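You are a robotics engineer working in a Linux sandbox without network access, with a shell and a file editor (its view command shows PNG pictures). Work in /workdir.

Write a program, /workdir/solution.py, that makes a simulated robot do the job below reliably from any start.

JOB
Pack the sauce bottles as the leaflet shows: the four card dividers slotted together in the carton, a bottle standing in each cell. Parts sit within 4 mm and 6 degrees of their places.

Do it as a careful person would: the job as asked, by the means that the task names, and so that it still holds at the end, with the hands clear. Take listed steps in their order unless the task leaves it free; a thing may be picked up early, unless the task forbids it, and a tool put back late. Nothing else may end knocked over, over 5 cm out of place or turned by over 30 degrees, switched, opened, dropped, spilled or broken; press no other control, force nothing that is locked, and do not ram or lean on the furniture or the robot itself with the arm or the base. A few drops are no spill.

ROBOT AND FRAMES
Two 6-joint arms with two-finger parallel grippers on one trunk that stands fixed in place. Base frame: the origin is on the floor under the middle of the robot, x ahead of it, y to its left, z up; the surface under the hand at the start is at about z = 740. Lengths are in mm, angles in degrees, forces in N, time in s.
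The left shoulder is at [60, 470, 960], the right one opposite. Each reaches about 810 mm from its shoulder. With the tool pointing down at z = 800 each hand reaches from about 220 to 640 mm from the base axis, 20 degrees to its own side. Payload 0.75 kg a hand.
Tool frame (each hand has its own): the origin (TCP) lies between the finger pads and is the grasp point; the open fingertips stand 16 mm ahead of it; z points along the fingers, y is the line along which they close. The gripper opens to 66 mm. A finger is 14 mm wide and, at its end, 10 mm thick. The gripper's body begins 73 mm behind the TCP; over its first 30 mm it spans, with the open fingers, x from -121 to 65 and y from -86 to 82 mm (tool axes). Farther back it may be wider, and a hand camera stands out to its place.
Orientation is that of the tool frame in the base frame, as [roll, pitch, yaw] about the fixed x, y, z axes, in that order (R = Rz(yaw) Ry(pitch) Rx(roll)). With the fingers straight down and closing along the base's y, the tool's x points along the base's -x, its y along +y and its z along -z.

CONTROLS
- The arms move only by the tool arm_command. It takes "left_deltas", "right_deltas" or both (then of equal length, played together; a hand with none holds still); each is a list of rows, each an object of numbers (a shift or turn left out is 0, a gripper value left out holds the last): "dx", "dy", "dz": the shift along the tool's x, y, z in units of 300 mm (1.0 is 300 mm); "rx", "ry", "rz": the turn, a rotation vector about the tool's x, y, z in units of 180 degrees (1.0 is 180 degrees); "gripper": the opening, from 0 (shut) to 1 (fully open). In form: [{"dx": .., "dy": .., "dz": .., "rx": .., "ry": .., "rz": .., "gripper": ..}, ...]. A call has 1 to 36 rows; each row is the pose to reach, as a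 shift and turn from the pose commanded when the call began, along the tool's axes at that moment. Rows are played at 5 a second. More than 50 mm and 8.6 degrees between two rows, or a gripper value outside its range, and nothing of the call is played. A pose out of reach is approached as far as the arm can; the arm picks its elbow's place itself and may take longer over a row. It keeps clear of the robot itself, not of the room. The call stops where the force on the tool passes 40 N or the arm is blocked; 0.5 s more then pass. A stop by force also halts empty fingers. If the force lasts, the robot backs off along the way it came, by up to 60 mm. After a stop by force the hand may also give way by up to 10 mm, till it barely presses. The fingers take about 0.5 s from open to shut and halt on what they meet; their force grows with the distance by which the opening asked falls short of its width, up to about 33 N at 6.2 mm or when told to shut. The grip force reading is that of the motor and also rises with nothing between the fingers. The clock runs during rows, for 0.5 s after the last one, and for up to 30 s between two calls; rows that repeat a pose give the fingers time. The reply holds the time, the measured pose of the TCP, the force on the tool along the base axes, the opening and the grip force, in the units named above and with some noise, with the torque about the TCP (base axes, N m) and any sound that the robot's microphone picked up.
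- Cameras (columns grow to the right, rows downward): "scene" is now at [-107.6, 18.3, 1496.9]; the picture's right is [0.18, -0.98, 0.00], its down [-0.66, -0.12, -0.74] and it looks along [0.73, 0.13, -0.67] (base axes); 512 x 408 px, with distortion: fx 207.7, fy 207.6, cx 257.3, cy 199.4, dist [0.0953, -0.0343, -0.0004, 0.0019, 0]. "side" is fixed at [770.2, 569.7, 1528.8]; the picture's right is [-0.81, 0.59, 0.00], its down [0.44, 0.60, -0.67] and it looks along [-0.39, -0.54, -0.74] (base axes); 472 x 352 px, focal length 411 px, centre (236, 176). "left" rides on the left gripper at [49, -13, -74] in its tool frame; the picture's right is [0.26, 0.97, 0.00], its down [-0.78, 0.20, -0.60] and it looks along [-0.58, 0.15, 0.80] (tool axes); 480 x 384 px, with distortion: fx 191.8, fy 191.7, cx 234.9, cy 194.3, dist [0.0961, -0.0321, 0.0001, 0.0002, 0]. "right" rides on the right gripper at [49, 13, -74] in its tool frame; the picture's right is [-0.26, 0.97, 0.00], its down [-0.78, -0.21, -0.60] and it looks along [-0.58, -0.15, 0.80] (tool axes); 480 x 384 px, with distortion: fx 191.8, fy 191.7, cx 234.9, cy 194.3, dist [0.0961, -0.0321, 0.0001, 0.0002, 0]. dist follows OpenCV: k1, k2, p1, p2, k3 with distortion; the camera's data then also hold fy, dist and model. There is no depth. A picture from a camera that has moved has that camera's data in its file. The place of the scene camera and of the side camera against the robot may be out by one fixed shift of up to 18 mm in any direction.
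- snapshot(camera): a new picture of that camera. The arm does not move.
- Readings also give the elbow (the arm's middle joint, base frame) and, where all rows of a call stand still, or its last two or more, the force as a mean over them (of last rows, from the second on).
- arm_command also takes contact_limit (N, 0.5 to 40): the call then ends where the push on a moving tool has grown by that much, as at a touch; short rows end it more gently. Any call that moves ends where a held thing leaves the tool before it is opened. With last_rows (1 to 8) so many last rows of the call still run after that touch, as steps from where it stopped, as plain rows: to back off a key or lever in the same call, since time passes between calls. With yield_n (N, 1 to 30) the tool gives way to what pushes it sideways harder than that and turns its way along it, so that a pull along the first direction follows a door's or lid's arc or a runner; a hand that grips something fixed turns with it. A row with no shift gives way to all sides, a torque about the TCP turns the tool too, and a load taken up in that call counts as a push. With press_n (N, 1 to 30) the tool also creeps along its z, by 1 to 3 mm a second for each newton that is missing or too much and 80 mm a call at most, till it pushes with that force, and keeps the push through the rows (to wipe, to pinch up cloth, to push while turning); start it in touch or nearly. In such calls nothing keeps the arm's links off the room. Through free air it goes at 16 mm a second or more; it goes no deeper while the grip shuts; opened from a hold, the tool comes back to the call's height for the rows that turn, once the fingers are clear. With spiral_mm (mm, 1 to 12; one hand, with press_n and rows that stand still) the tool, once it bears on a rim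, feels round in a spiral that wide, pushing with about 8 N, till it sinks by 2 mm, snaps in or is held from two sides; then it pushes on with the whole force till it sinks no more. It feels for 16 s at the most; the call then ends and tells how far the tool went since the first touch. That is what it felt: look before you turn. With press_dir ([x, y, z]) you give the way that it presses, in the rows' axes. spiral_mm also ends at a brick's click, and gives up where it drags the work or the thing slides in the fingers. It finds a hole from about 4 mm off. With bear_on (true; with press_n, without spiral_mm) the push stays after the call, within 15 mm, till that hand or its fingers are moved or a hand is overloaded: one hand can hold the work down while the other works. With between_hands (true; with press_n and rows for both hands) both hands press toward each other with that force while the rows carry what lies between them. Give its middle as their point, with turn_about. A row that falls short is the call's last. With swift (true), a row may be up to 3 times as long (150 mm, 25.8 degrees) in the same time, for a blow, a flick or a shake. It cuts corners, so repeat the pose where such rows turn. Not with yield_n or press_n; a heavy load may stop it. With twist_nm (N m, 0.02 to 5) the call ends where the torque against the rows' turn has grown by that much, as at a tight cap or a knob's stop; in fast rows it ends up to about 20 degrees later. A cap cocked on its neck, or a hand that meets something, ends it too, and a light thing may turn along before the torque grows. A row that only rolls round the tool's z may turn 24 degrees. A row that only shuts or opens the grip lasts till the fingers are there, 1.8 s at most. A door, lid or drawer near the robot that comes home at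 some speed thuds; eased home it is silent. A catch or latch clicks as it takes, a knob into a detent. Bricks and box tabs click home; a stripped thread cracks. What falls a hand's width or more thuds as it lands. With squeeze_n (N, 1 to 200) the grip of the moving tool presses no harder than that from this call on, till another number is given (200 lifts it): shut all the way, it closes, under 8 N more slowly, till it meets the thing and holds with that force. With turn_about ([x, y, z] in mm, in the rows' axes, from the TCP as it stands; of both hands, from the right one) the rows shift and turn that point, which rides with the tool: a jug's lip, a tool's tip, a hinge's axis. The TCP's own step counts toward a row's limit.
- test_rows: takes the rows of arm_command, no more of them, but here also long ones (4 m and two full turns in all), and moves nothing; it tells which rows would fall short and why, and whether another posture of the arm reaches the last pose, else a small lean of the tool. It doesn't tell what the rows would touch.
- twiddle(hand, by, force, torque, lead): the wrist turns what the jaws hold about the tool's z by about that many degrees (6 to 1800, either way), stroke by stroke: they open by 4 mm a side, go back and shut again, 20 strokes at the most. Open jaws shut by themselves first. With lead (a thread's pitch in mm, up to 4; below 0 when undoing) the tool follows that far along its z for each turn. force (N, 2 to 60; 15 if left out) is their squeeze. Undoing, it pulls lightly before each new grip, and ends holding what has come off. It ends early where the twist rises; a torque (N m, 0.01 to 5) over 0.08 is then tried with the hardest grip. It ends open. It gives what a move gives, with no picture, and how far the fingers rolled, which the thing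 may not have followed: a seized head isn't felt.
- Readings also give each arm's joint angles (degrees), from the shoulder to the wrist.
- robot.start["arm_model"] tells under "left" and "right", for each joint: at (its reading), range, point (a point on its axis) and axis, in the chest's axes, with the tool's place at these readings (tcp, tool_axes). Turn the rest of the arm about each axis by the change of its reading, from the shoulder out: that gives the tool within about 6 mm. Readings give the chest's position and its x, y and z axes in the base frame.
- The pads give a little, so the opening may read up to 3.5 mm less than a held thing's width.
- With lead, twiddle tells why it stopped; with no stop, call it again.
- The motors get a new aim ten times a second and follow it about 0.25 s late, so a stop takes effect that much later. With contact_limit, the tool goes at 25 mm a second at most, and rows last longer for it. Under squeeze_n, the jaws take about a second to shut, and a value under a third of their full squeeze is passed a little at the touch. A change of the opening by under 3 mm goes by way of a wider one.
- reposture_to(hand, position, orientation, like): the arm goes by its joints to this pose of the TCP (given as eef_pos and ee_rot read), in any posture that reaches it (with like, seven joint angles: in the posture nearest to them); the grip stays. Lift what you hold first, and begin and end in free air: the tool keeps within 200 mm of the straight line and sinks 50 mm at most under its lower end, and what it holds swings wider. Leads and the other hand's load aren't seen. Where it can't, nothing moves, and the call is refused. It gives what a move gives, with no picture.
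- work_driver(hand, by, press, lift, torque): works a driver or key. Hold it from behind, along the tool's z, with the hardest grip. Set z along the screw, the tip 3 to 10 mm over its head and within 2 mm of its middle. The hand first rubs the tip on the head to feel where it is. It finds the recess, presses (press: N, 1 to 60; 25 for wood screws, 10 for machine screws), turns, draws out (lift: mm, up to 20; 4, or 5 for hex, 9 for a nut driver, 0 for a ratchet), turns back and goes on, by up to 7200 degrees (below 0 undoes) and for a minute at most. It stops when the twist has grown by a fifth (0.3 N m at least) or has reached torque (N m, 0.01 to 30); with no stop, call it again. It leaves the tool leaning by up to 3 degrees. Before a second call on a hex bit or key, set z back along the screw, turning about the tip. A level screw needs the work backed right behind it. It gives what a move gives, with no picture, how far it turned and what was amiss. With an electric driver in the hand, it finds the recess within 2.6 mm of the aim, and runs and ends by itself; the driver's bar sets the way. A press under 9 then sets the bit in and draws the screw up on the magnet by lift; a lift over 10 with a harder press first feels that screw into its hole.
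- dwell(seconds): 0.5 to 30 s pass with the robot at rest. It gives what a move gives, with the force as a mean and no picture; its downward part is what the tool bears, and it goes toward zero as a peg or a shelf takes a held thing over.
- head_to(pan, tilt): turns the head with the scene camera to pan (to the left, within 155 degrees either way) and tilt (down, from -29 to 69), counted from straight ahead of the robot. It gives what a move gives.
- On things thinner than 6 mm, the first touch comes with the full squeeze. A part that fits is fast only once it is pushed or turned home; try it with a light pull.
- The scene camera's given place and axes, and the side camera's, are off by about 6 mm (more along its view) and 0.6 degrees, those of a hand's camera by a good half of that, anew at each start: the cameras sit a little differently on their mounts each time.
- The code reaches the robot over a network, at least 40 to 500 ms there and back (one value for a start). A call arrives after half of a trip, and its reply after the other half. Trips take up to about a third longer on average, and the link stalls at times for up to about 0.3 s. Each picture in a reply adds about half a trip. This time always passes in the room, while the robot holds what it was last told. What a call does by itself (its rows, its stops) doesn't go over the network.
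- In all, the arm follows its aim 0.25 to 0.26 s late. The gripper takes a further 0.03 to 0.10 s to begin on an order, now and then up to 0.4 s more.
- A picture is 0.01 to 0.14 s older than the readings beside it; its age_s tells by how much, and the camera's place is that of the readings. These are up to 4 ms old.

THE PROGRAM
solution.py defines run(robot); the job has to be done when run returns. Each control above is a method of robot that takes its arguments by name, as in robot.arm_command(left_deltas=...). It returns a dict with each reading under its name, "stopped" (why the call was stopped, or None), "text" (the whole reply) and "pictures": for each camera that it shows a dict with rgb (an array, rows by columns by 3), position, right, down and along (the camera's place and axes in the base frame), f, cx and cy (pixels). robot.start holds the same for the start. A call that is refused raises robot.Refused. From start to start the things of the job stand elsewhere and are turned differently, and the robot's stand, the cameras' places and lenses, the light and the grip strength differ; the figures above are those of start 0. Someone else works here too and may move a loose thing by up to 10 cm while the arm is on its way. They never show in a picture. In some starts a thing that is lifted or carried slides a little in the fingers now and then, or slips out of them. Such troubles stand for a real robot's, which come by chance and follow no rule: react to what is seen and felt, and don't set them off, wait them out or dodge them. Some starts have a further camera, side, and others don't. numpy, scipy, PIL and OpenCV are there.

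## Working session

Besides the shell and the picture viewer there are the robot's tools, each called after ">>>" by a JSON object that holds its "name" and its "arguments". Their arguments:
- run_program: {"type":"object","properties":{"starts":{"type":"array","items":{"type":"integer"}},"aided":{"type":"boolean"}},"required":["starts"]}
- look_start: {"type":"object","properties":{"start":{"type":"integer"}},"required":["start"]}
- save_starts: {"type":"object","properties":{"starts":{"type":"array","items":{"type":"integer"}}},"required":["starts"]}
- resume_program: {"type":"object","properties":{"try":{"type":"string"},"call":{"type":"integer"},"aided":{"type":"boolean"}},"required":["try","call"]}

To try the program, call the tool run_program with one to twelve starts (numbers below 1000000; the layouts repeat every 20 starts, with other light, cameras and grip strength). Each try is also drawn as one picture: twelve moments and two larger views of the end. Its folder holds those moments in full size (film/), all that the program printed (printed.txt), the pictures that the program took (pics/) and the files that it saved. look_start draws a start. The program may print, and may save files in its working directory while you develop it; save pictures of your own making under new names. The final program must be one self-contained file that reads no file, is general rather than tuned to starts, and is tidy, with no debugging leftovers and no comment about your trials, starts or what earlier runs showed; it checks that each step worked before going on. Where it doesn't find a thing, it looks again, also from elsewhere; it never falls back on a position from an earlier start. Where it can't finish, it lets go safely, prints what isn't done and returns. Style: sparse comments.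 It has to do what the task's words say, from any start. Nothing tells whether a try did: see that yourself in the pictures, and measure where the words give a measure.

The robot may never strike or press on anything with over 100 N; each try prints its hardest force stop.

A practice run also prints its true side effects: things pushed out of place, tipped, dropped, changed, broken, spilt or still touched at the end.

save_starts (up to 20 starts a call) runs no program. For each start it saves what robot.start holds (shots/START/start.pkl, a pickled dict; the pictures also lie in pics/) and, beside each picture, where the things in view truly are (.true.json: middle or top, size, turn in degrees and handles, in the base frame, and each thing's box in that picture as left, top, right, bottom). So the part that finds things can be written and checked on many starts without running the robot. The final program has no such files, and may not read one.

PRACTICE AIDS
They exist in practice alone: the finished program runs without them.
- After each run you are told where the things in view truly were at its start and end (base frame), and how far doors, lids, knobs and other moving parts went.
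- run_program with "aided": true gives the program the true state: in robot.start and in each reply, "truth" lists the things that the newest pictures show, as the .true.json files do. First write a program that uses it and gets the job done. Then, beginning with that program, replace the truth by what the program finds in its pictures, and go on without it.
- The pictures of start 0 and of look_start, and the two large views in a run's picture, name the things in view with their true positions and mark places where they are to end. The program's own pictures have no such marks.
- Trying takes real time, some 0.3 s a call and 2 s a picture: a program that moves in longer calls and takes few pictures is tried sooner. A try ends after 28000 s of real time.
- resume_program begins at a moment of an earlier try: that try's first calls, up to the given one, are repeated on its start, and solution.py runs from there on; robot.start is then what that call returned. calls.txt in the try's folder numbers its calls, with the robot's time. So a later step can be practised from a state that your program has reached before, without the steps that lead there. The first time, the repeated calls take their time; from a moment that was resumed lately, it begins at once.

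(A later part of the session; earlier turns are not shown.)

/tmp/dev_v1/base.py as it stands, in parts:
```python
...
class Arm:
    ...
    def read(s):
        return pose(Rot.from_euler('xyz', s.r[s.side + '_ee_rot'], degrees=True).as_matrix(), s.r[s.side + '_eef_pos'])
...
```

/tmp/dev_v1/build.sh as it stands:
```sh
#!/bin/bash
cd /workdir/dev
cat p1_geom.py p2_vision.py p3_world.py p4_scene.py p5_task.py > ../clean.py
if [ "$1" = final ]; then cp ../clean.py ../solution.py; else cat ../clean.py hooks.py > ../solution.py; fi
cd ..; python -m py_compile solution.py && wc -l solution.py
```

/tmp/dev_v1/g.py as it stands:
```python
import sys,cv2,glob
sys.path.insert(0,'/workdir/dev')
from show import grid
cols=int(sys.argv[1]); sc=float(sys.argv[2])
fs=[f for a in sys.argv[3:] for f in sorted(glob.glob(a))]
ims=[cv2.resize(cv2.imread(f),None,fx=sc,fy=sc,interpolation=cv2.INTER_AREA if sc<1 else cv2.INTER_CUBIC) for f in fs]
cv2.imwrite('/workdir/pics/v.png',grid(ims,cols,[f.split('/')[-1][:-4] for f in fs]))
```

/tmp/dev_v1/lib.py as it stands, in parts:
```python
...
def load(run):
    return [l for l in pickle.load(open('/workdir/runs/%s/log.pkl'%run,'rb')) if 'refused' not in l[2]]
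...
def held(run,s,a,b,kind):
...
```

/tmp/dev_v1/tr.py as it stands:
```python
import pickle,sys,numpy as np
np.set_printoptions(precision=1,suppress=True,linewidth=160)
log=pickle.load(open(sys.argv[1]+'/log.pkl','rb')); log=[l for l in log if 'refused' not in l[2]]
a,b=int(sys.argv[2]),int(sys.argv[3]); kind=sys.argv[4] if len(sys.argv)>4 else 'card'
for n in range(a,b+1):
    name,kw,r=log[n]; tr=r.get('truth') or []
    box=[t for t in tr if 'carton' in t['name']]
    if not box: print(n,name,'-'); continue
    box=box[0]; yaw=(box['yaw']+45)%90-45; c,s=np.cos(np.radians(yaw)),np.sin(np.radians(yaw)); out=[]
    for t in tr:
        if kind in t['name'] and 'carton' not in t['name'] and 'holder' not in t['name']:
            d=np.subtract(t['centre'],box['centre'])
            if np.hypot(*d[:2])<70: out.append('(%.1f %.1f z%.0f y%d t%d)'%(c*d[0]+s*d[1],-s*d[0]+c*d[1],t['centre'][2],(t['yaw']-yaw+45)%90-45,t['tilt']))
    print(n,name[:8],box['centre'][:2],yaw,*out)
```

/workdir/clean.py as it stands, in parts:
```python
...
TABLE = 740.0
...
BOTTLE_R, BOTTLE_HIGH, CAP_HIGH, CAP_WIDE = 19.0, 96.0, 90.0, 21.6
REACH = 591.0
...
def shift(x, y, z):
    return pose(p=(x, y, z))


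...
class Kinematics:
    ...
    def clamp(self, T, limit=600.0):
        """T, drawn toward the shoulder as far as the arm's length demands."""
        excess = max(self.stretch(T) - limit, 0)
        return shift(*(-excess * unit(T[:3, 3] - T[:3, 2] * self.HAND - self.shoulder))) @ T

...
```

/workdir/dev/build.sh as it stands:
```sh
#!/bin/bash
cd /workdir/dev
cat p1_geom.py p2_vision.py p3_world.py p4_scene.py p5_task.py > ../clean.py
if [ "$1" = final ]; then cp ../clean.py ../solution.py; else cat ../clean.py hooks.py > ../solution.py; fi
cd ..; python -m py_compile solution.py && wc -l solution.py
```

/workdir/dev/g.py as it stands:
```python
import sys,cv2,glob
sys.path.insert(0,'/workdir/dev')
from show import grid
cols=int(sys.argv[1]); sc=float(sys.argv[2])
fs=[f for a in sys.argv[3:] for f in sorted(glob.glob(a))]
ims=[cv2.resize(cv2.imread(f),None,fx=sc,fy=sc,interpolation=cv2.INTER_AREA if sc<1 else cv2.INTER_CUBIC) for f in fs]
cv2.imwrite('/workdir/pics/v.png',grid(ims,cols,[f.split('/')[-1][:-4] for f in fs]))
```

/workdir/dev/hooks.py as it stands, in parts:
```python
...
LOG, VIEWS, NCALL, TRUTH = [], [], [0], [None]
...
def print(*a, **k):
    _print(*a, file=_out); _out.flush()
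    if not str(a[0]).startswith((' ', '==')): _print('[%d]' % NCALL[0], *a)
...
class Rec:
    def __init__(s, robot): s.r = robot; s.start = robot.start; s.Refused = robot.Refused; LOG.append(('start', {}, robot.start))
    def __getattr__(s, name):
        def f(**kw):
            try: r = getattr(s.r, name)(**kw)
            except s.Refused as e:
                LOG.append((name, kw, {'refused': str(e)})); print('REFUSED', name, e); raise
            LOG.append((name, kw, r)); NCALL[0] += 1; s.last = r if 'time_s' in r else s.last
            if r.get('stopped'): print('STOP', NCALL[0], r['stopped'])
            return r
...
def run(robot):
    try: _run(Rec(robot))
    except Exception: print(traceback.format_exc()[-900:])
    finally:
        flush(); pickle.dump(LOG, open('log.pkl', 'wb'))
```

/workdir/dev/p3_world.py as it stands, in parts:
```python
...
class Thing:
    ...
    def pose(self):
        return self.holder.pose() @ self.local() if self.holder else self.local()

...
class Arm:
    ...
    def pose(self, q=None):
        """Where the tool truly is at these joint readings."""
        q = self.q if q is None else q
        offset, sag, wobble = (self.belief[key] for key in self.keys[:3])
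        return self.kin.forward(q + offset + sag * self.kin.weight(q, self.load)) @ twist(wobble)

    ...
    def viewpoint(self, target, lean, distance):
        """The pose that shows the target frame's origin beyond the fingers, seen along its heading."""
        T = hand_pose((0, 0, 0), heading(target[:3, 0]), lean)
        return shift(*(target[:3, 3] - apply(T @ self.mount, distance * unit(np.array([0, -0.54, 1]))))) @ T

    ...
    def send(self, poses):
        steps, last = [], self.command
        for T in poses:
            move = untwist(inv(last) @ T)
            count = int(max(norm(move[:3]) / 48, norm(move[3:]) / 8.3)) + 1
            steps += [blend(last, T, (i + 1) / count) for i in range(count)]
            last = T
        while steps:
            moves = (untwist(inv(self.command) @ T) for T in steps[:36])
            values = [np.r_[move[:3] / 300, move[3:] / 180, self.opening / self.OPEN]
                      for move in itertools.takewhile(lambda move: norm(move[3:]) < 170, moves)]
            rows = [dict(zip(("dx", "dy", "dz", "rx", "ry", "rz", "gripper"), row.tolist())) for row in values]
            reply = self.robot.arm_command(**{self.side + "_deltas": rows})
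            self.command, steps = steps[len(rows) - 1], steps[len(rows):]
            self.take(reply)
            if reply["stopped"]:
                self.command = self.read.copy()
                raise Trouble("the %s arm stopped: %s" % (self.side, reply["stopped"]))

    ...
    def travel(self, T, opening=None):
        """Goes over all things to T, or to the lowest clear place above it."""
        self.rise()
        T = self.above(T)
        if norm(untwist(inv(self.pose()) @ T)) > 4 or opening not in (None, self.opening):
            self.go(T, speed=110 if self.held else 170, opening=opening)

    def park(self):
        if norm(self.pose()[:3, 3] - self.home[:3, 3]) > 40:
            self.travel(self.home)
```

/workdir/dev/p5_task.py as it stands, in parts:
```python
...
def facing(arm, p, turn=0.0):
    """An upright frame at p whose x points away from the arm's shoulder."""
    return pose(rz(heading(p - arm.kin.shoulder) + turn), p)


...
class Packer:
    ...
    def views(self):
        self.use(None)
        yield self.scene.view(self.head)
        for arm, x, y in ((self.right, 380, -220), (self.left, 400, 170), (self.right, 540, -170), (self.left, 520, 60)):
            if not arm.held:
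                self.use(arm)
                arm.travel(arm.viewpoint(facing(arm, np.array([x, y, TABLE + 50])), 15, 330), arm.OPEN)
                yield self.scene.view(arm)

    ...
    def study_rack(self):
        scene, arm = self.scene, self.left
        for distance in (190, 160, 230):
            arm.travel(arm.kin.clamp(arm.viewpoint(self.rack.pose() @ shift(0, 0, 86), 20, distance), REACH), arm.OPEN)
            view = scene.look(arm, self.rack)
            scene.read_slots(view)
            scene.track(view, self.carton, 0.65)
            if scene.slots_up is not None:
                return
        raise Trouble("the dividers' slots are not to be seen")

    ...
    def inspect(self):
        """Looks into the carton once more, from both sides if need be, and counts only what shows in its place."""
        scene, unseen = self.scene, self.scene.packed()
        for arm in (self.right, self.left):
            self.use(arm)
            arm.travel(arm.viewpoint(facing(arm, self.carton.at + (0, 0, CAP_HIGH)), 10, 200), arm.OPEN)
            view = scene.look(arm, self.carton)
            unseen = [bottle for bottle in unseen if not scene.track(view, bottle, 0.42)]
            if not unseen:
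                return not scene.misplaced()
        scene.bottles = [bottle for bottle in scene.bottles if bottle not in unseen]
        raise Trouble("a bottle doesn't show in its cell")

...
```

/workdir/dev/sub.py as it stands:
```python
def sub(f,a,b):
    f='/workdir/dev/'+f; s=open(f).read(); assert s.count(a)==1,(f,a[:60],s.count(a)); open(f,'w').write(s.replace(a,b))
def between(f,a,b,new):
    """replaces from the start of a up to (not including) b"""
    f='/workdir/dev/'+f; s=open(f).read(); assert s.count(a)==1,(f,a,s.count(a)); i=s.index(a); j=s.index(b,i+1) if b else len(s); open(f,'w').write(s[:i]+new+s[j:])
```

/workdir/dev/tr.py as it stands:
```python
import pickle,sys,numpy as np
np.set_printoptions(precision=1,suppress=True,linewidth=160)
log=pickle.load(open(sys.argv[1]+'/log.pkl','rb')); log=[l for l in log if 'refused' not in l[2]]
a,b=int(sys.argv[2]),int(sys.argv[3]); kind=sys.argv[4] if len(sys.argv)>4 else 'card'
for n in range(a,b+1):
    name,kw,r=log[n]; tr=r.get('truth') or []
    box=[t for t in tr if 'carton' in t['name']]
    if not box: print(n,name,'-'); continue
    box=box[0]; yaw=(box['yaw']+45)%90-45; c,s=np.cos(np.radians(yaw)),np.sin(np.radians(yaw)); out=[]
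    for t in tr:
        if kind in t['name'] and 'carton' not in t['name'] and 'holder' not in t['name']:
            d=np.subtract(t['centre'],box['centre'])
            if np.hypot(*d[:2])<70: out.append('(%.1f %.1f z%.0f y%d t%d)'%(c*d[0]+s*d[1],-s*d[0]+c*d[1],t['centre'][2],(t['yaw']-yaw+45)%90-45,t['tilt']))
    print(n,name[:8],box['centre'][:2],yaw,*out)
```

>>> {"name": "run_program", "arguments": {"starts": [16,1021,2042,3063,4084,5105,6126,7147], "aided": true}}

```text
start 16: the program ran to its end; ended at 0 s after 0 calls; force stops 0; side effects: none; picture: runs/011_start16/film.png
truly, at the start (base frame, mm): bottle carton middle [433.0, 84.0, 792.0], turned -94.0 degrees; card divider middle [286.0, 293.0, 786.0], turned -100.0 degrees; card divider middle [330.0, 286.0, 786.0], turned -100.0 degrees; card divider middle [374.0, 278.0, 786.0], turned -100.0 degrees; card divider middle [419.0, 271.0, 786.0], turned -100.0 degrees; sauce bottle middle [555.0, 201.0, 788.0], turned -5.0 degrees; sauce bottle middle [348.0, -191.0, 788.0], turned -49.0 degrees; sauce bottle middle [551.0, -128.0, 788.0], turned -180.0 degrees; sauce bottle middle [449.0, -55.0, 788.0], turned -124.0 degrees; sauce bottle middle [347.0, -77.0, 788.0], turned 25.0 degrees; sauce bottle middle [293.0, 26.0, 788.0], turned -118.0 degrees; sauce bottle middle [566.0, -41.0, 788.0], turned 79.0 degrees; sauce bottle middle [662.0, -167.0, 788.0], turned -41.0 degrees; sauce bottle middle [281.0, -218.0, 788.0], turned 116.0 degrees; divider holder middle [352.0, 282.0, 755.0], turned -100.0 degrees; lock lead middle [368.0, 494.0, 743.0]
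truly, at the end (base frame, mm): bottle carton middle [433.0, 84.0, 792.0], turned -94.0 degrees; card divider middle [286.0, 293.0, 786.0], turned -100.0 degrees; card divider middle [330.0, 286.0, 786.0], turned -100.0 degrees; card divider middle [374.0, 278.0, 786.0], turned -100.0 degrees; card divider middle [419.0, 271.0, 786.0], turned -100.0 degrees; sauce bottle middle [555.0, 201.0, 788.0], turned -5.0 degrees; sauce bottle middle [348.0, -191.0, 788.0], turned -49.0 degrees; sauce bottle middle [551.0, -128.0, 788.0], turned -180.0 degrees; sauce bottle middle [449.0, -55.0, 788.0], turned -124.0 degrees; sauce bottle middle [347.0, -77.0, 788.0], turned 25.0 degrees; sauce bottle middle [293.0, 26.0, 788.0], turned -118.0 degrees; sauce bottle middle [566.0, -41.0, 788.0], turned 79.0 degrees; sauce bottle middle [662.0, -167.0, 788.0], turned -41.0 degrees; sauce bottle middle [281.0, -218.0, 788.0], turned 116.0 degrees; divider holder middle [352.0, 282.0, 755.0], turned -100.0 degrees; lock lead middle [368.0, 494.0, 743.0]
[0] t call last):
  File "solution.py", line 1608, in run
    try: _run(Rec(robot))
         ~~~~^^^^^^^^^^^^
  File "solution.py", line 1527, in run
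    if packer.persist(packer.step, 6):
       ~~~~~~~~~~~~~~^^^^^^^^^^^^^^^^
  File "solution.py", line 1509, in persist
    if step():
       ~~~~^^
  File "solution.py", line 1460, in step
    self.survey()
    ~~~~~~~~~~~^^
  File "solution.py", line 1572, in <lambda>
    setattr(cls, name, lambda *a, **k: f(old, *a, **k))
                                       ~^^^^^^^^^^^^^^
  File "solution.py", line 1601, in _
    print('==', n, [getattr(x, 'side', None) or (x.at.round() if isinstance(x, Thing) else x) for x in a], 't=%.0f' % s.robot.last['time_s'])
                                                                                                                      ~~~~~~~~~~~~^^^^^^^^^^
TypeError: 'function' object is not subscriptable

start 1021: the program ran to its end; ended at 0 s after 0 calls; force stops 0; side effects: none; picture: runs/011_start1021/film.png
truly, at the start (base frame, mm): 
truly, at the end (base frame, mm): 
[0] t call last):
  File "solution.py", line 1608, in run
    try: _run(Rec(robot))
         ~~~~^^^^^^^^^^^^
  File "solution.py", line 1527, in run
    if packer.persist(packer.step, 6):
       ~~~~~~~~~~~~~~^^^^^^^^^^^^^^^^
  File "solution.py", line 1509, in persist
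    if step():
       ~~~~^^
  File "solution.py", line 1460, in step
    self.survey()
    ~~~~~~~~~~~^^
  File "solution.py", line 1572, in <lambda>
    setattr(cls, name, lambda *a, **k: f(old, *a, **k))
                                       ~^^^^^^^^^^^^^^
  File "solution.py", line 1601, in _
    print('==', n, [getattr(x, 'side', None) or (x.at.round() if isinstance(x, Thing) else x) for x in a], 't=%.0f' % s.robot.last['time_s'])
                                                                                                                      ~~~~~~~~~~~~^^^^^^^^^^
TypeError: 'function' object is not subscriptable

start 2042: the program ran to its end; ended at 0 s after 0 calls; force stops 0; side effects: none; picture: runs/011_start2042/film.png
truly, at the start (base frame, mm): bottle carton middle [524.0, 9.0, 792.0], turned 88.0 degrees; card divider middle [428.0, 239.0, 786.0], turned -104.0 degrees; card divider middle [472.0, 228.0, 786.0], turned -104.0 degrees; card divider middle [516.0, 217.0, 786.0], turned -104.0 degrees; card divider middle [560.0, 206.0, 786.0], turned -104.0 degrees; sauce bottle middle [479.0, -213.0, 788.0], turned -158.0 degrees; sauce bottle middle [460.0, -297.0, 788.0], turned 97.0 degrees; sauce bottle middle [378.0, -285.0, 788.0], turned 15.0 degrees; sauce bottle middle [364.0, -194.0, 788.0], turned 161.0 degrees; sauce bottle middle [708.0, -320.0, 788.0], turned 174.0 degrees; sauce bottle middle [478.0, -135.0, 788.0], turned 114.0 degrees; sauce bottle middle [315.0, -296.0, 788.0], turned 170.0 degrees; sauce bottle middle [396.0, -104.0, 788.0], turned -169.0 degrees; sauce bottle middle [569.0, -308.0, 788.0], turned -15.0 degrees; divider holder middle [494.0, 222.0, 755.0], turned -104.0 degrees
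truly, at the end (base frame, mm): bottle carton middle [524.0, 9.0, 792.0], turned 88.0 degrees; card divider middle [428.0, 239.0, 786.0], turned -104.0 degrees; card divider middle [472.0, 228.0, 786.0], turned -104.0 degrees; card divider middle [516.0, 217.0, 786.0], turned -104.0 degrees; card divider middle [560.0, 206.0, 786.0], turned -104.0 degrees; sauce bottle middle [479.0, -213.0, 788.0], turned -158.0 degrees; sauce bottle middle [460.0, -297.0, 788.0], turned 97.0 degrees; sauce bottle middle [378.0, -285.0, 788.0], turned 15.0 degrees; sauce bottle middle [364.0, -194.0, 788.0], turned 161.0 degrees; sauce bottle middle [708.0, -320.0, 788.0], turned 174.0 degrees; sauce bottle middle [478.0, -135.0, 788.0], turned 114.0 degrees; sauce bottle middle [315.0, -296.0, 788.0], turned 170.0 degrees; sauce bottle middle [396.0, -104.0, 788.0], turned -169.0 degrees; sauce bottle middle [569.0, -308.0, 788.0], turned -15.0 degrees; divider holder middle [494.0, 222.0, 755.0], turned -104.0 degrees
[0] t call last):
  File "solution.py", line 1608, in run
    try: _run(Rec(robot))
         ~~~~^^^^^^^^^^^^
  File "solution.py", line 1527, in run
    if packer.persist(packer.step, 6):
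       ~~~~~~~~~~~~~~^^^^^^^^^^^^^^^^
  File "solution.py", line 1509, in persist
    if step():
       ~~~~^^
  File "solution.py", line 1460, in step
    self.survey()
    ~~~~~~~~~~~^^
  File "solution.py", line 1572, in <lambda>
    setattr(cls, name, lambda *a, **k: f(old, *a, **k))
                                       ~^^^^^^^^^^^^^^
  File "solution.py", line 1601, in _
    print('==', n, [getattr(x, 'side', None) or (x.at.round() if isinstance(x, Thing) else x) for x in a], 't=%.0f' % s.robot.last['time_s'])
                                                                                                                      ~~~~~~~~~~~~^^^^^^^^^^
TypeError: 'function' object is not subscriptable

start 3063: the program ran to its end; ended at 0 s after 0 calls; force stops 0; side effects: none; picture: runs/011_start3063/film.png
truly, at the start (base frame, mm): bottle carton middle [443.0, 37.0, 792.0], turned 97.0 degrees; card divider middle [438.0, 271.0, 786.0], turned -102.0 degrees; card divider middle [482.0, 261.0, 786.0], turned -102.0 degrees; card divider middle [526.0, 252.0, 786.0], turned -102.0 degrees; card divider middle [570.0, 242.0, 786.0], turned -102.0 degrees; sauce bottle middle [292.0, -114.0, 788.0], turned 79.0 degrees; sauce bottle middle [473.0, -104.0, 788.0], turned -7.0 degrees; sauce bottle middle [282.0, -36.0, 788.0], turned -19.0 degrees; sauce bottle middle [316.0, 164.0, 788.0], turned -103.0 degrees; sauce bottle middle [307.0, 98.0, 788.0], turned -174.0 degrees; sauce bottle middle [486.0, -194.0, 788.0], turned -57.0 degrees; sauce bottle middle [356.0, -248.0, 788.0], turned 16.0 degrees; sauce bottle middle [514.0, -269.0, 788.0], turned 124.0 degrees; sauce bottle middle [389.0, -117.0, 788.0], turned 87.0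 degrees; divider holder middle [504.0, 257.0, 755.0], turned -102.0 degrees; lock lead middle [368.0, 444.0, 743.0]
truly, at the end (base frame, mm): bottle carton middle [443.0, 37.0, 792.0], turned 97.0 degrees; card divider middle [438.0, 271.0, 786.0], turned -102.0 degrees; card divider middle [482.0, 261.0, 786.0], turned -102.0 degrees; card divider middle [526.0, 252.0, 786.0], turned -102.0 degrees; card divider middle [570.0, 242.0, 786.0], turned -102.0 degrees; sauce bottle middle [292.0, -114.0, 788.0], turned 79.0 degrees; sauce bottle middle [473.0, -104.0, 788.0], turned -7.0 degrees; sauce bottle middle [282.0, -36.0, 788.0], turned -19.0 degrees; sauce bottle middle [316.0, 164.0, 788.0], turned -103.0 degrees; sauce bottle middle [307.0, 98.0, 788.0], turned -174.0 degrees; sauce bottle middle [486.0, -194.0, 788.0], turned -57.0 degrees; sauce bottle middle [356.0, -248.0, 788.0], turned 16.0 degrees; sauce bottle middle [514.0, -269.0, 788.0], turned 124.0 degrees; sauce bottle middle [389.0, -117.0, 788.0], turned 87.0 degrees; divider holder middle [504.0, 257.0, 755.0], turned -102.0 degrees; lock lead middle [368.0, 444.0, 743.0]
[0] t call last):
  File "solution.py", line 1608, in run
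    try: _run(Rec(robot))
         ~~~~^^^^^^^^^^^^
  File "solution.py", line 1527, in run
    if packer.persist(packer.step, 6):
       ~~~~~~~~~~~~~~^^^^^^^^^^^^^^^^
  File "solution.py", line 1509, in persist
    if step():
       ~~~~^^
  File "solution.py", line 1460, in step
    self.survey()
    ~~~~~~~~~~~^^
  File "solution.py", line 1572, in <lambda>
    setattr(cls, name, lambda *a, **k: f(old, *a, **k))
                                       ~^^^^^^^^^^^^^^
  File "solution.py", line 1601, in _
    print('==', n, [getattr(x, 'side', None) or (x.at.round() if isinstance(x, Thing) else x) for x in a], 't=%.0f' % s.robot.last['time_s'])
                                                                                                                      ~~~~~~~~~~~~^^^^^^^^^^
TypeError: 'function' object is not subscriptable

start 4084: the program ran to its end; ended at 0 s after 0 calls; force stops 0; side effects: none; picture: runs/011_start4084/film.png
truly, at the start (base frame, mm): 
truly, at the end (base frame, mm): 
[0] t call last):
  File "solution.py", line 1608, in run
    try: _run(Rec(robot))
         ~~~~^^^^^^^^^^^^
  File "solution.py", line 1527, in run
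    if packer.persist(packer.step, 6):
       ~~~~~~~~~~~~~~^^^^^^^^^^^^^^^^
  File "solution.py", line 1509, in persist
    if step():
       ~~~~^^
  File "solution.py", line 1460, in step
    self.survey()
    ~~~~~~~~~~~^^
  File "solution.py", line 1572, in <lambda>
    setattr(cls, name, lambda *a, **k: f(old, *a, **k))
                                       ~^^^^^^^^^^^^^^
  File "solution.py", line 1601, in _
    print('==', n, [getattr(x, 'side', None) or (x.at.round() if isinstance(x, Thing) else x) for x in a], 't=%.0f' % s.robot.last['time_s'])
                                                                                                                      ~~~~~~~~~~~~^^^^^^^^^^
TypeError: 'function' object is not subscriptable

start 5105: the program ran to its end; ended at 0 s after 0 calls; force stops 0; side effects: none; picture: runs/011_start5105/film.png
truly, at the start (base frame, mm): 
truly, at the end (base frame, mm): 
[0] t call last):
  File "solution.py", line 1608, in run
    try: _run(Rec(robot))
         ~~~~^^^^^^^^^^^^
  File "solution.py", line 1527, in run
    if packer.persist(packer.step, 6):
       ~~~~~~~~~~~~~~^^^^^^^^^^^^^^^^
  File "solution.py", line 1509, in persist
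    if step():
       ~~~~^^
  File "solution.py", line 1460, in step
    self.survey()
    ~~~~~~~~~~~^^
  File "solution.py", line 1572, in <lambda>
    setattr(cls, name, lambda *a, **k: f(old, *a, **k))
                                       ~^^^^^^^^^^^^^^
  File "solution.py", line 1601, in _
    print('==', n, [getattr(x, 'side', None) or (x.at.round() if isinstance(x, Thing) else x) for x in a], 't=%.0f' % s.robot.last['time_s'])
                                                                                                                      ~~~~~~~~~~~~^^^^^^^^^^
TypeError: 'function' object is not subscriptable

start 6126: the program ran to its end; ended at 0 s after 0 calls; force stops 0; side effects: none; picture: runs/011_start6126/film.png
truly, at the start (base frame, mm): bottle carton middle [417.0, 15.0, 792.0], turned -79.0 degrees; card divider middle [336.0, 201.0, 786.0], turned -82.0 degrees; card divider middle [380.0, 206.0, 786.0], turned -82.0 degrees; card divider middle [425.0, 212.0, 786.0], turned -82.0 degrees; card divider middle [469.0, 218.0, 786.0], turned -82.0 degrees; sauce bottle middle [414.0, -162.0, 788.0], turned 97.0 degrees; sauce bottle middle [391.0, -256.0, 788.0], turned 144.0 degrees; sauce bottle middle [477.0, -340.0, 788.0], turned -92.0 degrees; sauce bottle middle [538.0, -286.0, 788.0], turned -111.0 degrees; sauce bottle middle [330.0, -359.0, 788.0], turned -174.0 degrees; sauce bottle middle [561.0, -134.0, 788.0], turned -96.0 degrees; sauce bottle middle [346.0, -155.0, 788.0], turned -180.0 degrees; sauce bottle middle [280.0, -215.0, 788.0], turned 40.0 degrees; sauce bottle middle [484.0, -191.0, 788.0], turned 40.0 degrees; divider holder middle [402.0, 209.0, 755.0], turned -82.0 degrees; lock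 lead middle [368.0, 394.0, 743.0]
truly, at the end (base frame, mm): bottle carton middle [417.0, 15.0, 792.0], turned -79.0 degrees; card divider middle [336.0, 201.0, 786.0], turned -82.0 degrees; card divider middle [380.0, 206.0, 786.0], turned -82.0 degrees; card divider middle [425.0, 212.0, 786.0], turned -82.0 degrees; card divider middle [469.0, 218.0, 786.0], turned -82.0 degrees; sauce bottle middle [414.0, -162.0, 788.0], turned 97.0 degrees; sauce bottle middle [391.0, -256.0, 788.0], turned 144.0 degrees; sauce bottle middle [477.0, -340.0, 788.0], turned -92.0 degrees; sauce bottle middle [538.0, -286.0, 788.0], turned -111.0 degrees; sauce bottle middle [330.0, -359.0, 788.0], turned -174.0 degrees; sauce bottle middle [561.0, -134.0, 788.0], turned -96.0 degrees; sauce bottle middle [346.0, -155.0, 788.0], turned -180.0 degrees; sauce bottle middle [280.0, -215.0, 788.0], turned 40.0 degrees; sauce bottle middle [484.0, -191.0, 788.0], turned 40.0 degrees; divider holder middle [402.0, 209.0, 755.0], turned -82.0 degrees; lock lead middle [368.0, 394.0, 743.0]
[0] t call last):
  File "solution.py", line 1608, in run
    try: _run(Rec(robot))
         ~~~~^^^^^^^^^^^^
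  File "solution.py", line 1527, in run
    if packer.persist(packer.step, 6):
       ~~~~~~~~~~~~~~^^^^^^^^^^^^^^^^
  File "solution.py", line 1509, in persist
    if step():
       ~~~~^^
  File "solution.py", line 1460, in step
    self.survey()
    ~~~~~~~~~~~^^
  File "solution.py", line 1572, in <lambda>
    setattr(cls, name, lambda *a, **k: f(old, *a, **k))
                                       ~^^^^^^^^^^^^^^
  File "solution.py", line 1601, in _
    print('==', n, [getattr(x, 'side', None) or (x.at.round() if isinstance(x, Thing) else x) for x in a], 't=%.0f' % s.robot.last['time_s'])
                                                                                                                      ~~~~~~~~~~~~^^^^^^^^^^
TypeError: 'function' object is not subscriptable

start 7147: the program ran to its end; ended at 0 s after 0 calls; force stops 0; side effects: none; picture: runs/011_start7147/film.png
truly, at the start (base frame, mm): bottle carton middle [461.0, 49.0, 792.0], turned -90.0 degrees; card divider middle [377.0, 216.0, 786.0], turned -65.0 degrees; card divider middle [418.0, 235.0, 786.0], turned -65.0 degrees; card divider middle [459.0, 254.0, 786.0], turned -65.0 degrees; card divider middle [500.0, 273.0, 786.0], turned -65.0 degrees; sauce bottle middle [304.0, -98.0, 788.0], turned -155.0 degrees; sauce bottle middle [346.0, -265.0, 788.0], turned -116.0 degrees; sauce bottle middle [492.0, -229.0, 788.0], turned 95.0 degrees; sauce bottle middle [284.0, -24.0, 788.0], turned 2.0 degrees; sauce bottle middle [553.0, -114.0, 788.0], turned 164.0 degrees; sauce bottle middle [298.0, -199.0, 788.0], turned 18.0 degrees; sauce bottle middle [303.0, 53.0, 788.0], turned -168.0 degrees; sauce bottle middle [578.0, 79.0, 788.0], turned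 -8.0 degrees; sauce bottle middle [420.0, -141.0, 788.0], turned -21.0 degrees; divider holder middle [438.0, 244.0, 755.0], turned -65.0 degrees
truly, at the end (base frame, mm): bottle carton middle [461.0, 49.0, 792.0], turned -90.0 degrees; card divider middle [377.0, 216.0, 786.0], turned -65.0 degrees; card divider middle [418.0, 235.0, 786.0], turned -65.0 degrees; card divider middle [459.0, 254.0, 786.0], turned -65.0 degrees; card divider middle [500.0, 273.0, 786.0], turned -65.0 degrees; sauce bottle middle [304.0, -98.0, 788.0], turned -155.0 degrees; sauce bottle middle [346.0, -265.0, 788.0], turned -116.0 degrees; sauce bottle middle [492.0, -229.0, 788.0], turned 95.0 degrees; sauce bottle middle [284.0, -24.0, 788.0], turned 2.0 degrees; sauce bottle middle [553.0, -114.0, 788.0], turned 164.0 degrees; sauce bottle middle [298.0, -199.0, 788.0], turned 18.0 degrees; sauce bottle middle [303.0, 53.0, 788.0], turned -168.0 degrees; sauce bottle middle [578.0, 79.0, 788.0], turned -8.0 degrees; sauce bottle middle [420.0, -141.0, 788.0], turned -21.0 degrees; divider holder middle [438.0, 244.0, 755.0], turned -65.0 degrees
[0] t call last):
  File "solution.py", line 1608, in run
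    try: _run(Rec(robot))
         ~~~~^^^^^^^^^^^^
  File "solution.py", line 1527, in run
    if packer.persist(packer.step, 6):
       ~~~~~~~~~~~~~~^^^^^^^^^^^^^^^^
  File "solution.py", line 1509, in persist
    if step():
       ~~~~^^
  File "solution.py", line 1460, in step
    self.survey()
    ~~~~~~~~~~~^^
  File "solution.py", line 1572, in <lambda>
    setattr(cls, name, lambda *a, **k: f(old, *a, **k))
                                       ~^^^^^^^^^^^^^^
  File "solution.py", line 1601, in _
    print('==', n, [getattr(x, 'side', None) or (x.at.round() if isinstance(x, Thing) else x) for x in a], 't=%.0f' % s.robot.last['time_s'])
                                                                                                                      ~~~~~~~~~~~~^^^^^^^^^^
TypeError: 'function' object is not subscriptable
```

```bash
cd /workdir && python - <<'E'
exec(open('/workdir/dev/sub.py').read())
sub('hooks.py',"s.start = robot.start;","s.start = s.last = robot.start;")
sub('hooks.py',"print(traceback.format_exc()[-900:])","print('CRASH ' + ' | '.join(l.strip() for l in traceback.format_exc().split('\\n') if '^' not in l and 'lambda' not in l)[-330:])")
E
dev/build.sh; rm -rf runs/011*
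```

```text
1611 solution.py
```

>>> {"name": "run_program", "arguments": {"starts": [16], "aided": true}}

```text
start 16: the program ran to its end; ended at 546 s after 349 calls; force stops 0; side effects: none; picture: runs/012_start16/film.png
truly, at the start (base frame, mm): bottle carton middle [433.0, 84.0, 792.0], turned -94.0 degrees; card divider middle [286.0, 293.0, 786.0], turned -100.0 degrees; card divider middle [330.0, 286.0, 786.0], turned -100.0 degrees; card divider middle [374.0, 278.0, 786.0], turned -100.0 degrees; card divider middle [419.0, 271.0, 786.0], turned -100.0 degrees; sauce bottle middle [555.0, 201.0, 788.0], turned -5.0 degrees; sauce bottle middle [348.0, -191.0, 788.0], turned -49.0 degrees; sauce bottle middle [551.0, -128.0, 788.0], turned -180.0 degrees; sauce bottle middle [449.0, -55.0, 788.0], turned -124.0 degrees; sauce bottle middle [347.0, -77.0, 788.0], turned 25.0 degrees; sauce bottle middle [293.0, 26.0, 788.0], turned -118.0 degrees; sauce bottle middle [566.0, -41.0, 788.0], turned 79.0 degrees; sauce bottle middle [662.0, -167.0, 788.0], turned -41.0 degrees; sauce bottle middle [281.0, -218.0, 788.0], turned 116.0 degrees; divider holder middle [352.0, 282.0, 755.0], turned -100.0 degrees; lock lead middle [368.0, 494.0, 743.0]
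truly, at the end (base frame, mm): bottle carton middle [433.0, 86.0, 792.0], turned -94.0 degrees; card divider middle [456.0, 84.0, 784.0], turned -94.0 degrees; card divider middle [411.0, 87.0, 784.0], turned -94.0 degrees; card divider middle [435.0, 109.0, 784.0], turned -4.0 degrees; card divider middle [432.0, 62.0, 784.0], turned -4.0 degrees; sauce bottle middle [436.0, 132.0, 792.0], turned -39.0 degrees; sauce bottle middle [431.0, 40.0, 792.0], turned -19.0 degrees; sauce bottle middle [386.0, 88.0, 792.0], turned -134.0 degrees; sauce bottle middle [433.0, 85.0, 792.0], turned -115.0 degrees; sauce bottle middle [479.0, 83.0, 792.0], turned 45.0 degrees; sauce bottle middle [482.0, 128.0, 792.0], turned -137.0 degrees; sauce bottle middle [390.0, 134.0, 792.0], turned 100.0 degrees; sauce bottle middle [474.0, 35.0, 792.0], turned 6.0 degrees; sauce bottle middle [385.0, 42.0, 792.0], turned 157.0 degrees; divider holder middle [348.0, 284.0, 755.0], turned -100.0 degrees; lock lead middle [368.0, 494.0, 743.0]
[213] STOP 213 stopped in row 3 (right hand): the held thing left the tool; the commanded pose is now the measured one
[213] Trouble: the right arm stopped: stopped in row 3 (right hand): the held thing left the tool; the commanded pose is now the measured one.
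[348] Done: four dividers and nine bottles are in the carton.
```

```bash
cd /workdir && ls runs | tail -2; python dev/an.py "$(ls runs | tail -1)"; d=runs/$(ls runs | tail -1); grep -E "divider" $d/dev.txt | cut -c1-110 | head -20; awk '/== inspect/,0' $d/dev.txt | cut -c1-110
```

```text
010_start19
012_start16
012_start16 calls 350 | cards 4 [1.2, 1.1] bottles 9 [2.5, 1.7, 1.6] tilt 0.0 | "STOP 213 stopped in row 3 (right hand): the held thing left "@212; "Trouble: the right arm stopped: stopped in row 3 (right hand"@212; miss@262 9; miss@316 23; reseat@320; miss@344 24; "Done: four dividers and nine bottles are in the carton."@348
     divider  [447.  82. 864.] sc 0.69 n 173 d [ 1.3  0.2 -0.   0.1 -0.6  0.1]
     divider  [447.  82. 864.] sc 0.68 n 173 d [ 1.4  0.2  0.   0.1 -0.6  0.1]
     divider  [450.  81. 835.] sc 0.43 n 160 d [-1.1  0.   0.  -0.1  0.9 -0.1]
     divider  [450.  81. 835.] sc 0.45 n 161 d [-1.4  0.  -0.1 -0.1  1.2 -0.1]
     divider  [450.  82. 744.] sc 0.54 n 121 d [-0.4 -0.  -0.7  0.1 -0.1 -0.2]
     divider  [450.  82. 744.] sc 0.56 n 121 d [-0.4  0.1 -0.9 -0.  -0.2 -0.4]
     divider  [404.  85. 867.] sc 0.70 n 110 d [-0.7  0.1  0.7  0.1  0.2 -0.1]
     divider  [404.  85. 867.] sc 0.71 n 111 d [-0.8  0.1  0.7  0.1  0.2 -0.1]
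     divider  [404.  84. 835.] sc 0.78 n  96 d [ 0.  -0.  -0.5  0.  -0.1 -0.1]
     divider  [404.  85. 744.] sc 0.78 n 121 d [ 0.7  0.2 -0.2 -0.4 -0.1  0.1]
     divider  [427. 106. 867.] sc 0.69 n 204 d [-2.1 -0.1 -1.5  0.   0.7 -0.3]
     divider  [427. 106. 867.] sc 0.71 n 204 d [-2.2 -0.1 -1.4  0.   0.7 -0.3]
     divider  [428. 105. 834.] sc 0.53 n 173 d [ 0.2 -0.1 -0.   0.  -0.6 -0.1]
     divider  [428. 105. 834.] sc 0.53 n 173 d [ 0.3 -0.1  0.  -0.  -0.8 -0.1]
     divider  [429. 105. 744.] sc 0.55 n  87 d [-0.3  0.1  0.2 -0.   0.9 -0.1]
     divider  [429. 105. 744.] sc 0.58 n  87 d [-0.3  0.4  0.8  0.6  0.8 -0.1]
     divider  [425.  59. 865.] sc 0.61 n 135 d [-2.5  0.   2.9 -0.2  1.8 -0.1]
     divider  [425.  59. 865.] sc 0.61 n 135 d [-2.7 -0.1  3.1 -0.1  1.9 -0.1]
     divider  [425.  60. 833.] sc 0.63 n  94 d [-1.3 -0.1 -0.3 -0.1  0.7 -0.1]
     divider  [425.  60. 833.] sc 0.63 n  94 d [-1.3 -0.1 -0.3 -0.1  0.8 -0.1]
== inspect [] t=482
 [316] r go [436.  85. 948.] miss [-11.5 -18.9  -6. ] 0.7deg gap 65.9 F [-10. -17.  -4.]
 [317] view right
     carton   [431.  86. 740.] sc 0.82 n 650 d [-0.   0.1  0.2 -0.   0.2 -0.1]
     bottle   [479. 129. 745.] sc 0.72 n  71 d [-0.  -0.1 -0.7  0.1  0.1 -0. ]
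     bottle   [429.  40. 746.] sc 0.76 n  90 d [ 0.3  0.3 -1.1 -0.4 -0.3 -0.1]
     bottle   [388. 135. 743.] sc 0.77 n  85 d [ 0.1  0.   0.7  0.3 -0.5  0. ]
     bottle   [477.  83. 744.] sc 0.79 n  74 d [ 0.2  0.   1.1 -0.3 -0.5  0. ]
     bottle   [431.  87. 746.] sc 0.75 n  77 d [-0.   0.1 -0.2  0.1  0.2  0. ]
     bottle   [385.  87. 745.] sc 0.71 n  77 d [-0.8 -0.1  1.2  0.3  0.3 -0. ]
     bottle   [433. 132. 745.] sc 0.72 n  74 d [-0.1 -0.  -1.1  0.3  0.4 -0. ]
     bottle   [473.  37. 745.] sc 0.77 n  72 d [ 0.   0.  -1.  -0.3  0.1 -0. ]
     bottle   [382.  42. 746.] sc 0.00 n   0 d [ 0.  0.  0. -0.  0. -0.]
 [318] r go [ 280. -380. 1082.] miss [-2.9 -0.8  0.3] 0.9deg gap 65.9 F [4. 3. 4.]
 [319] l go [435.  90. 948.] miss [-2.4 -1.1 -5.3] 0.9deg gap 65.6 F [-8.  9. -3.]
 [320] view left
     carton   [431.  86. 740.] sc 0.85 n 725 d [ 0.8 -0.3  0.   0.2  0.   0.5]
     bottle   [382.  42. 746.] sc 0.62 n 105 d [-0.2 -0.3 -1.9 -0.8  0.4  0. ]
     bottle   [382.  42. 746.] sc 0.72 n 111 d [ 0.9 -4.7 -2.9 -3.3 -0.2  0. ]
== reseat [array([385.,  87., 746.])] t=494
== take_bottle ['left', array([385.,  87., 746.]), 16] t=494
 [321] l go [385.  87. 897.] miss [-1.9 -2.7 -2.8] 0.6deg gap 29.8 F [ 7. -9. -0.]
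 [322] view left
     bottle   [385.  87. 746.] sc 0.66 n  93 d [-0.9 -0.6 -0.2 -1.1  0.1 -0. ]
     bottle   [385.  87. 746.] sc 0.67 n  96 d [ 0.1 -0.3  1.6 -1.1 -1.1  0. ]
 [323] l go [385.  86. 865.] miss [-2.7 -0.2 -2.1] 0.2deg gap 29.8 F [ 0. -1.  3.]
 [324] view left
     bottle   [385.  86. 746.] sc 0.70 n  84 d [ 0.3 -0.4 -0.2 -0.4 -0.1  0. ]
     bottle   [385.  86. 746.] sc 0.70 n  85 d [ 0.7 -1.  -0.1 -0.8 -0.3  0. ]
 [325] l go [385.  86. 865.] miss [-1.5 -1.  -0.2] 0.4deg gap 29.8 F [-1.  2. -4.]
 [326] l go [385.  86. 837.] miss [-0.4  0.3 -2.2] 0.6deg gap 29.8 F [ 0. -0.  2.]
 [327] l grip 0 gap 21.1
 [328] l go [385.  87. 784.] miss [-2.1 -0.  -2.6] 0.4deg gap 21.1 F [-1. -0. -6.]
 [329] l go [383.  87. 866.] miss [-0.5  1.1 -3.5] 0.5deg gap 21.1 F [-0. -0. -5.]
== put_bottle ['left'] t=507
 [330] view left
     carton   [431.  86. 740.] sc 0.86 n 672 d [ 0.8  1.   0.3  0.4 -0.3  0.4]
     bottle   [382.  88. 864.] sc 0.72 n  93 d [ 0.1 -0.6 -1.5 -0.3  0.1 -0. ]
 [331] l go [385.  88. 836.] miss [-1.7 -0.8 -3.6] 0.3deg gap 21.1 F [ 2. -1.  3.]
 [332] view left
     carton   [431.  86. 740.] sc 0.90 n 591 d [ 0.   0.8 -0.6  0.4 -0.   0.1]
     bottle   [383.  87. 833.] sc 0.66 n  97 d [-0.  -0.   0.2 -0.  -0.  -0. ]
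     bottle   [383.  87. 833.] sc 0.66 n  97 d [-0.  -0.   0.3 -0.  -0.1 -0. ]
 [333] l go [385.  88. 836.] miss [-1.7  0.8 -2.3] 0.4deg gap 21.1 F [-6.  8. -2.]
 [334] l go [385.  88. 836.] miss [ 0.1 -1.5  0.1] 0.2deg gap 21.1 F [ 2. -2. -4.]
 [335] l go [385.  88. 816.] miss [-1.   1.4 -2.8] 0.3deg gap 21.1 F [ 1. -1.  2.]
 [336] l go [385.  88. 779.] miss [-0.8  1.3 -2.2] 0.5deg gap 21.1 F [ 0. -1.  3.]
 [337] l go [385.  88. 756.] miss [-2.  -0.1 -2.1] 0.3deg gap 21.1 F [ 1. -2.  1.]
 [338] l go [385.  88. 746.] miss [-1.5  0.4 -1.4] 0.5deg gap 21.1 F [0. 0. 3.]
 [339] l go [385.  88. 746.] miss [-0.7  0.  -1.4] 0.2deg gap 21.1 F [ 6. -8. -2.]
 [340] l grip 27 gap 26.8
 [341] l go [384.  89. 890.] miss [-1.6  0.2 -2.7] 0.1deg gap 26.8 F [-1.  0. -6.]
 [342] view left
     carton   [431.  86. 740.] sc 0.80 n 615 d [ 1.3  0.1  0.7  0.2 -0.1  0.2]
     bottle   [385.  88. 744.] sc 0.68 n  91 d [-1.2 -1.2  1.4 -0.9 -1.  -0. ]
     bottle   [385.  88. 744.] sc 0.71 n  92 d [ 0.3 -1.9  2.7 -1.5 -2.3 -0. ]
== inspect [] t=522
 [343] l go [ 280.  380. 1082.] miss [-1.1 -0.6 -1.1] 0.7deg gap 26.8 F [-1. -1. -4.]
 [344] r go [437.  84. 948.] miss [-13.3 -18.8  -5.4] 0.1deg gap 65.9 F [-11. -16.  -4.]
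 [345] view right
     carton   [431.  86. 740.] sc 0.81 n 653 d [-0.3  0.2  0.  -0.1  0.3 -0.1]
     bottle   [480. 129. 744.] sc 0.74 n  72 d [-0.  -0.  -0.1 -0.1  0.   0. ]
     bottle   [431.  40. 745.] sc 0.75 n  91 d [ 0.1 -0.1  0.1 -0.1 -0.3 -0.1]
     bottle   [389. 134. 744.] sc 0.76 n  86 d [ 0.1  0.  -0.   0.  -0.2  0. ]
     bottle   [478.  83. 745.] sc 0.75 n  73 d [ 0.2 -0.1 -0.  -0.1 -0.1  0. ]
     bottle   [431.  86. 745.] sc 0.70 n  78 d [-0.   0.   0.2  0.   0.   0. ]
     bottle   [431.  86. 745.] sc 0.68 n  79 d [ 1.1 -0.9  7.8  1.6 -2.  -0. ]
     bottle   [384.  87. 746.] sc 0.62 n  82 d [-1.   0.3 -0.7  0.3  0.9  0. ]
     bottle   [384.  87. 746.] sc 0.66 n  81 d [-2.   1.2  2.   1.9  1.6  0. ]
     bottle   [433. 132. 744.] sc 0.72 n  75 d [ 0.1  0.  -0.   0.   0.  -0. ]
     bottle   [474.  37. 744.] sc 0.76 n  80 d [ 0.  -0.2 -0.1 -0.1 -0.  -0. ]
     bottle   [383.  42. 744.] sc 0.00 n   0 d [ 0.  0.  0. -0.  0. -0.]
 [346] r go [ 280. -380. 1082.] miss [-3.2  0.7 -0.5] 0.4deg gap 65.9 F [5. 3. 4.]
 [347] l go [436.  90. 948.] miss [ 0.5  0.6 -1.3] 0.3deg gap 65.6 F [-7.  9. -3.]
 [348] view left
     carton   [431.  86. 740.] sc 0.85 n 702 d [ 0.  -0.   0.1  0.2  0.1  0.2]
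     bottle   [383.  41. 744.] sc 0.64 n 106 d [ 0.3 -0.4 -0.2 -0.2 -0.1  0. ]
     bottle   [383.  41. 744.] sc 0.67 n 106 d [-0.2 -1.8 -1.  -0.9  0.2  0. ]
Done: four dividers and nine bottles are in the carton.
 [349] l go [ 280.  380. 1082.] miss [-1.1  1.6 -1.4] 0.6deg gap 65.6 F [ 6. -3.  3.]
```

```bash
cd /workdir && awk '/\[206\]/,/\[222\]/' runs/012_start16/dev.txt | cut -c1-130 | grep -v "^     " | head -24; python - <<'E'
exec(open('/workdir/dev/lib.py').read())
held('012_start16','right',209,216,'sauce')
log=load('012_start16')
for row in log[213][1]['right_deltas']: print('  ',(np.array(list(row.values()))*[300,300,300,180,180,180,66]).round(1))
print([ (t['centre'],t['tilt'],t['yaw']) for n in (205,218) for t in log[n][2]['truth'] if 'sauce' in t['name'] and t['centre'][1]<0])
print(log[213][2]['text'][:200], [k for k in log[213][2] if 'sound' in k])
E
python dev/tr.py runs/012_start16 317 317 bottle;  python dev/g.py 2 0.55 runs/012_start16/o317_right.jpg runs/012_start16/o320_left.jpg
```

```text
 [206] r go [ 279. -221.  891.] miss [-1.2 -0.7  0.3] 0.5deg gap 41.8 F [1. 0. 3.]
 [207] view right
 [208] r go [ 279. -221.  859.] miss [ 0.2 -0.2  0.6] 0.2deg gap 41.8 F [0. 1. 3.]
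 [209] view right
 [210] r go [ 279. -220.  831.] miss [-0.3 -0.   0. ] 0.6deg gap 41.8 F [1. 1. 3.]
 [211] r grip 0 gap 20.8
 [212] r go [ 278. -220.  778.] miss [-1.4 -0.3 -1.3] 0.5deg gap 22.3 F [ 2. -1. -6.]
STOP 213 stopped in row 3 (right hand): the held thing left the tool; the commanded pose is now the measured one
Trouble: the right arm stopped: stopped in row 3 (right hand): the held thing left the tool; the commanded pose is now the measure
== recover [] t=336
 [214] l grip 27 gap 26.5
 [215] r grip 0 gap 0.0
 [216] r grip 10 gap 10.1
== survey [] t=340
 [217] r go [ 280. -380. 1082.] miss [ 0.7 -0.9 -0.5] 0.6deg gap 10.1 F [-5. -1. -5.]
 [219] view scene
== take_bottle ['right', array([ 347., -193.,  740.]), 22] t=344
 [220] r go [ 347. -193.  891.] miss [ 1.5 -0.   0.9] 0.2deg gap 41.9 F [-5. -5.  1.]
 [221] view right
 [222] r go [ 346. -193.  859.] miss [2.1 0.2 1.6] 0.5deg gap 41.9 F [2. 1. 2.]
012_start16 right
  210 st 266 [281.0, -218.0, 788.0] d [15.  2. 46.] 0 F [1. 1. 3.] gap 41.8 332.1
  211 st 265 [280.0, -218.0, 788.0] d [15.  2. 45.] 0 F [ 0. -1.  4.] gap 20.8 333.4
  212 st 277 [279.0, -217.0, 810.0] d [19.  2. 59.] 0 F [ 2. -1. -6.] gap 22.3 335.2
  213 st 281 [277.0, -214.0, 788.0] d [35.  2. 89.] 0 F [2. 1. 4.] gap 0.0 336.3
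  214 st 281 [277.0, -214.0, 788.0] d [34.  5. 88.] 0 F [0. 0. 2.] gap 0.0 337.4
  215 st 281 [277.0, -214.0, 788.0] d [34.  5. 88.] 0 F [2. 0. 3.] gap 0.0 338.5
  216 st 280 [277.0, -214.0, 788.0] d [33.  5. 88.] 0 F [1. 1. 3.] gap 10.1 339.8
   [-3.2  0.3 -8.7  0.   0.3  0.2  0. ]
   [ -7.    0.7 -18.1  -0.    0.3   0.2   0. ]
   [-10.9   1.  -27.6  -0.1   0.3   0.2   0. ]
   [-15.5   1.5 -38.8  -0.1   0.3   0.1   0. ]
   [-20.1   1.9 -50.   -0.2   0.3   0.1   0. ]
   [-24.7   2.4 -61.2  -0.2   0.3   0.1   0. ]
   [-29.2   2.8 -72.4  -0.2   0.3   0.    0. ]
   [-33.7   3.3 -83.6  -0.3   0.3   0.    0. ]
[([348.0, -191.0, 788.0], 0, -49.0), ([551.0, -128.0, 788.0], 0, -180.0), ([566.0, -41.0, 788.0], 0, 79.0), ([281.0, -218.0, 788.0], 0, 116.0), ([348.0, -191.0, 788.0], 0, -49.0), ([551.0, -128.0, 788.0], 0, -180.0), ([566.0, -41.0, 788.0], 0, 79.0), ([277.0, -214.0, 788.0], 0, 108.0)]
time_s: 336.3
left_eef_pos: [289.1, 382.9, 1092.7]
left_ee_rot: [176.8, 2.6, 157.9]
left_force: [2.1, -2.0, 2.4]
left_wrist_torque: [0.07, 0.09, 0.02]
left_finger_gap: 26.5
left_finger_force: 0.0
left []
317 snapshot [433.0, 86.0] -4.0 (-0.2 46.1 z792 y-35 t0) (1.2 -46.0 z792 y-15 t0) (-46.9 -3.3 z792 y-40 t0) (0.1 -1.0 z792 y-21 t0) (46.1 0.2 z792 y-41 t0) (46.0 45.3 z792 y-43 t0) (-45.2 45.0 z792 y14 t0) (44.5 -48.0 z792 y10 t0) (-44.8 -47.2 z792 y-19 t0)
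```

View /workdir/pics/v.png

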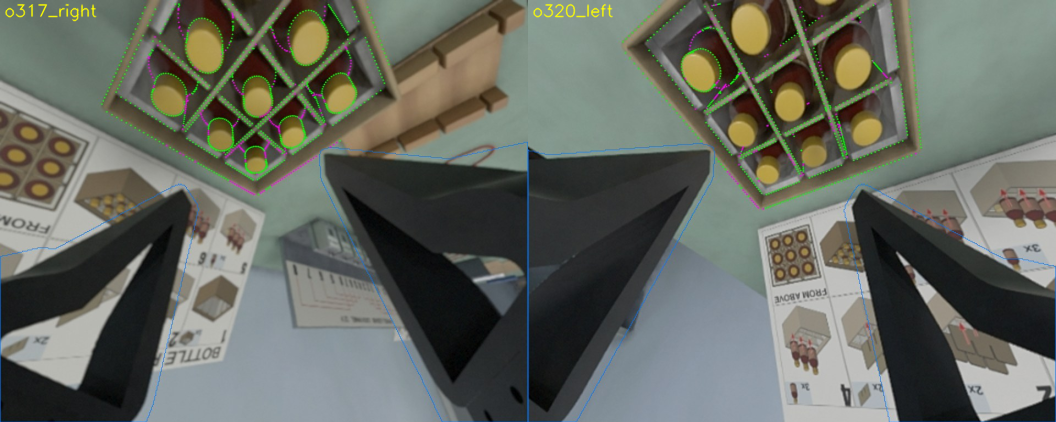

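```bash
cd /workdir && python - <<'E'
exec(open('/workdir/dev/sub.py').read())
sub('p3_world.py','''    def park(self):''','''    def face(self, target, lean, distance):
        """Brings the camera to a viewpoint, leaning more where the arm is too short for it."""
        poses = [self.viewpoint(target, lean + more, distance) for more in (0, 10, 20)]
        self.travel(next(filter(self.kin.reaches, poses), poses[-1]), self.OPEN)

    def park(self):''')
f='p5_task.py'
sub(f,'arm.travel(arm.viewpoint(facing(arm, np.array([x, y, TABLE + 50])), 15, 330), arm.OPEN)','arm.face(facing(arm, np.array([x, y, TABLE + 50])), 15, 330)')
sub(f,'arm.travel(arm.kin.clamp(arm.viewpoint(self.rack.pose() @ shift(0, 0, 86), 20, distance), REACH), arm.OPEN)','arm.face(self.rack.pose() @ shift(0, 0, 86), 20, distance)')
sub(f,'arm.travel(arm.viewpoint(facing(arm, self.carton.at + (0, 0, CAP_HIGH)), 10, 200), arm.OPEN)','arm.face(facing(arm, self.carton.at) @ shift(-12, 0, CAP_HIGH), 15, 245)')
sub('hooks.py',"print('STOP', NCALL[0], r['stopped'])","print(' STOP', NCALL[0], r['stopped'])")
sub('p3_world.py','(self.side, reply["stopped"]))','(self.side, reply["stopped"].split(";")[0].split(": ")[-1]))')
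E
dev/build.sh
```

```text
1616 solution.py
```

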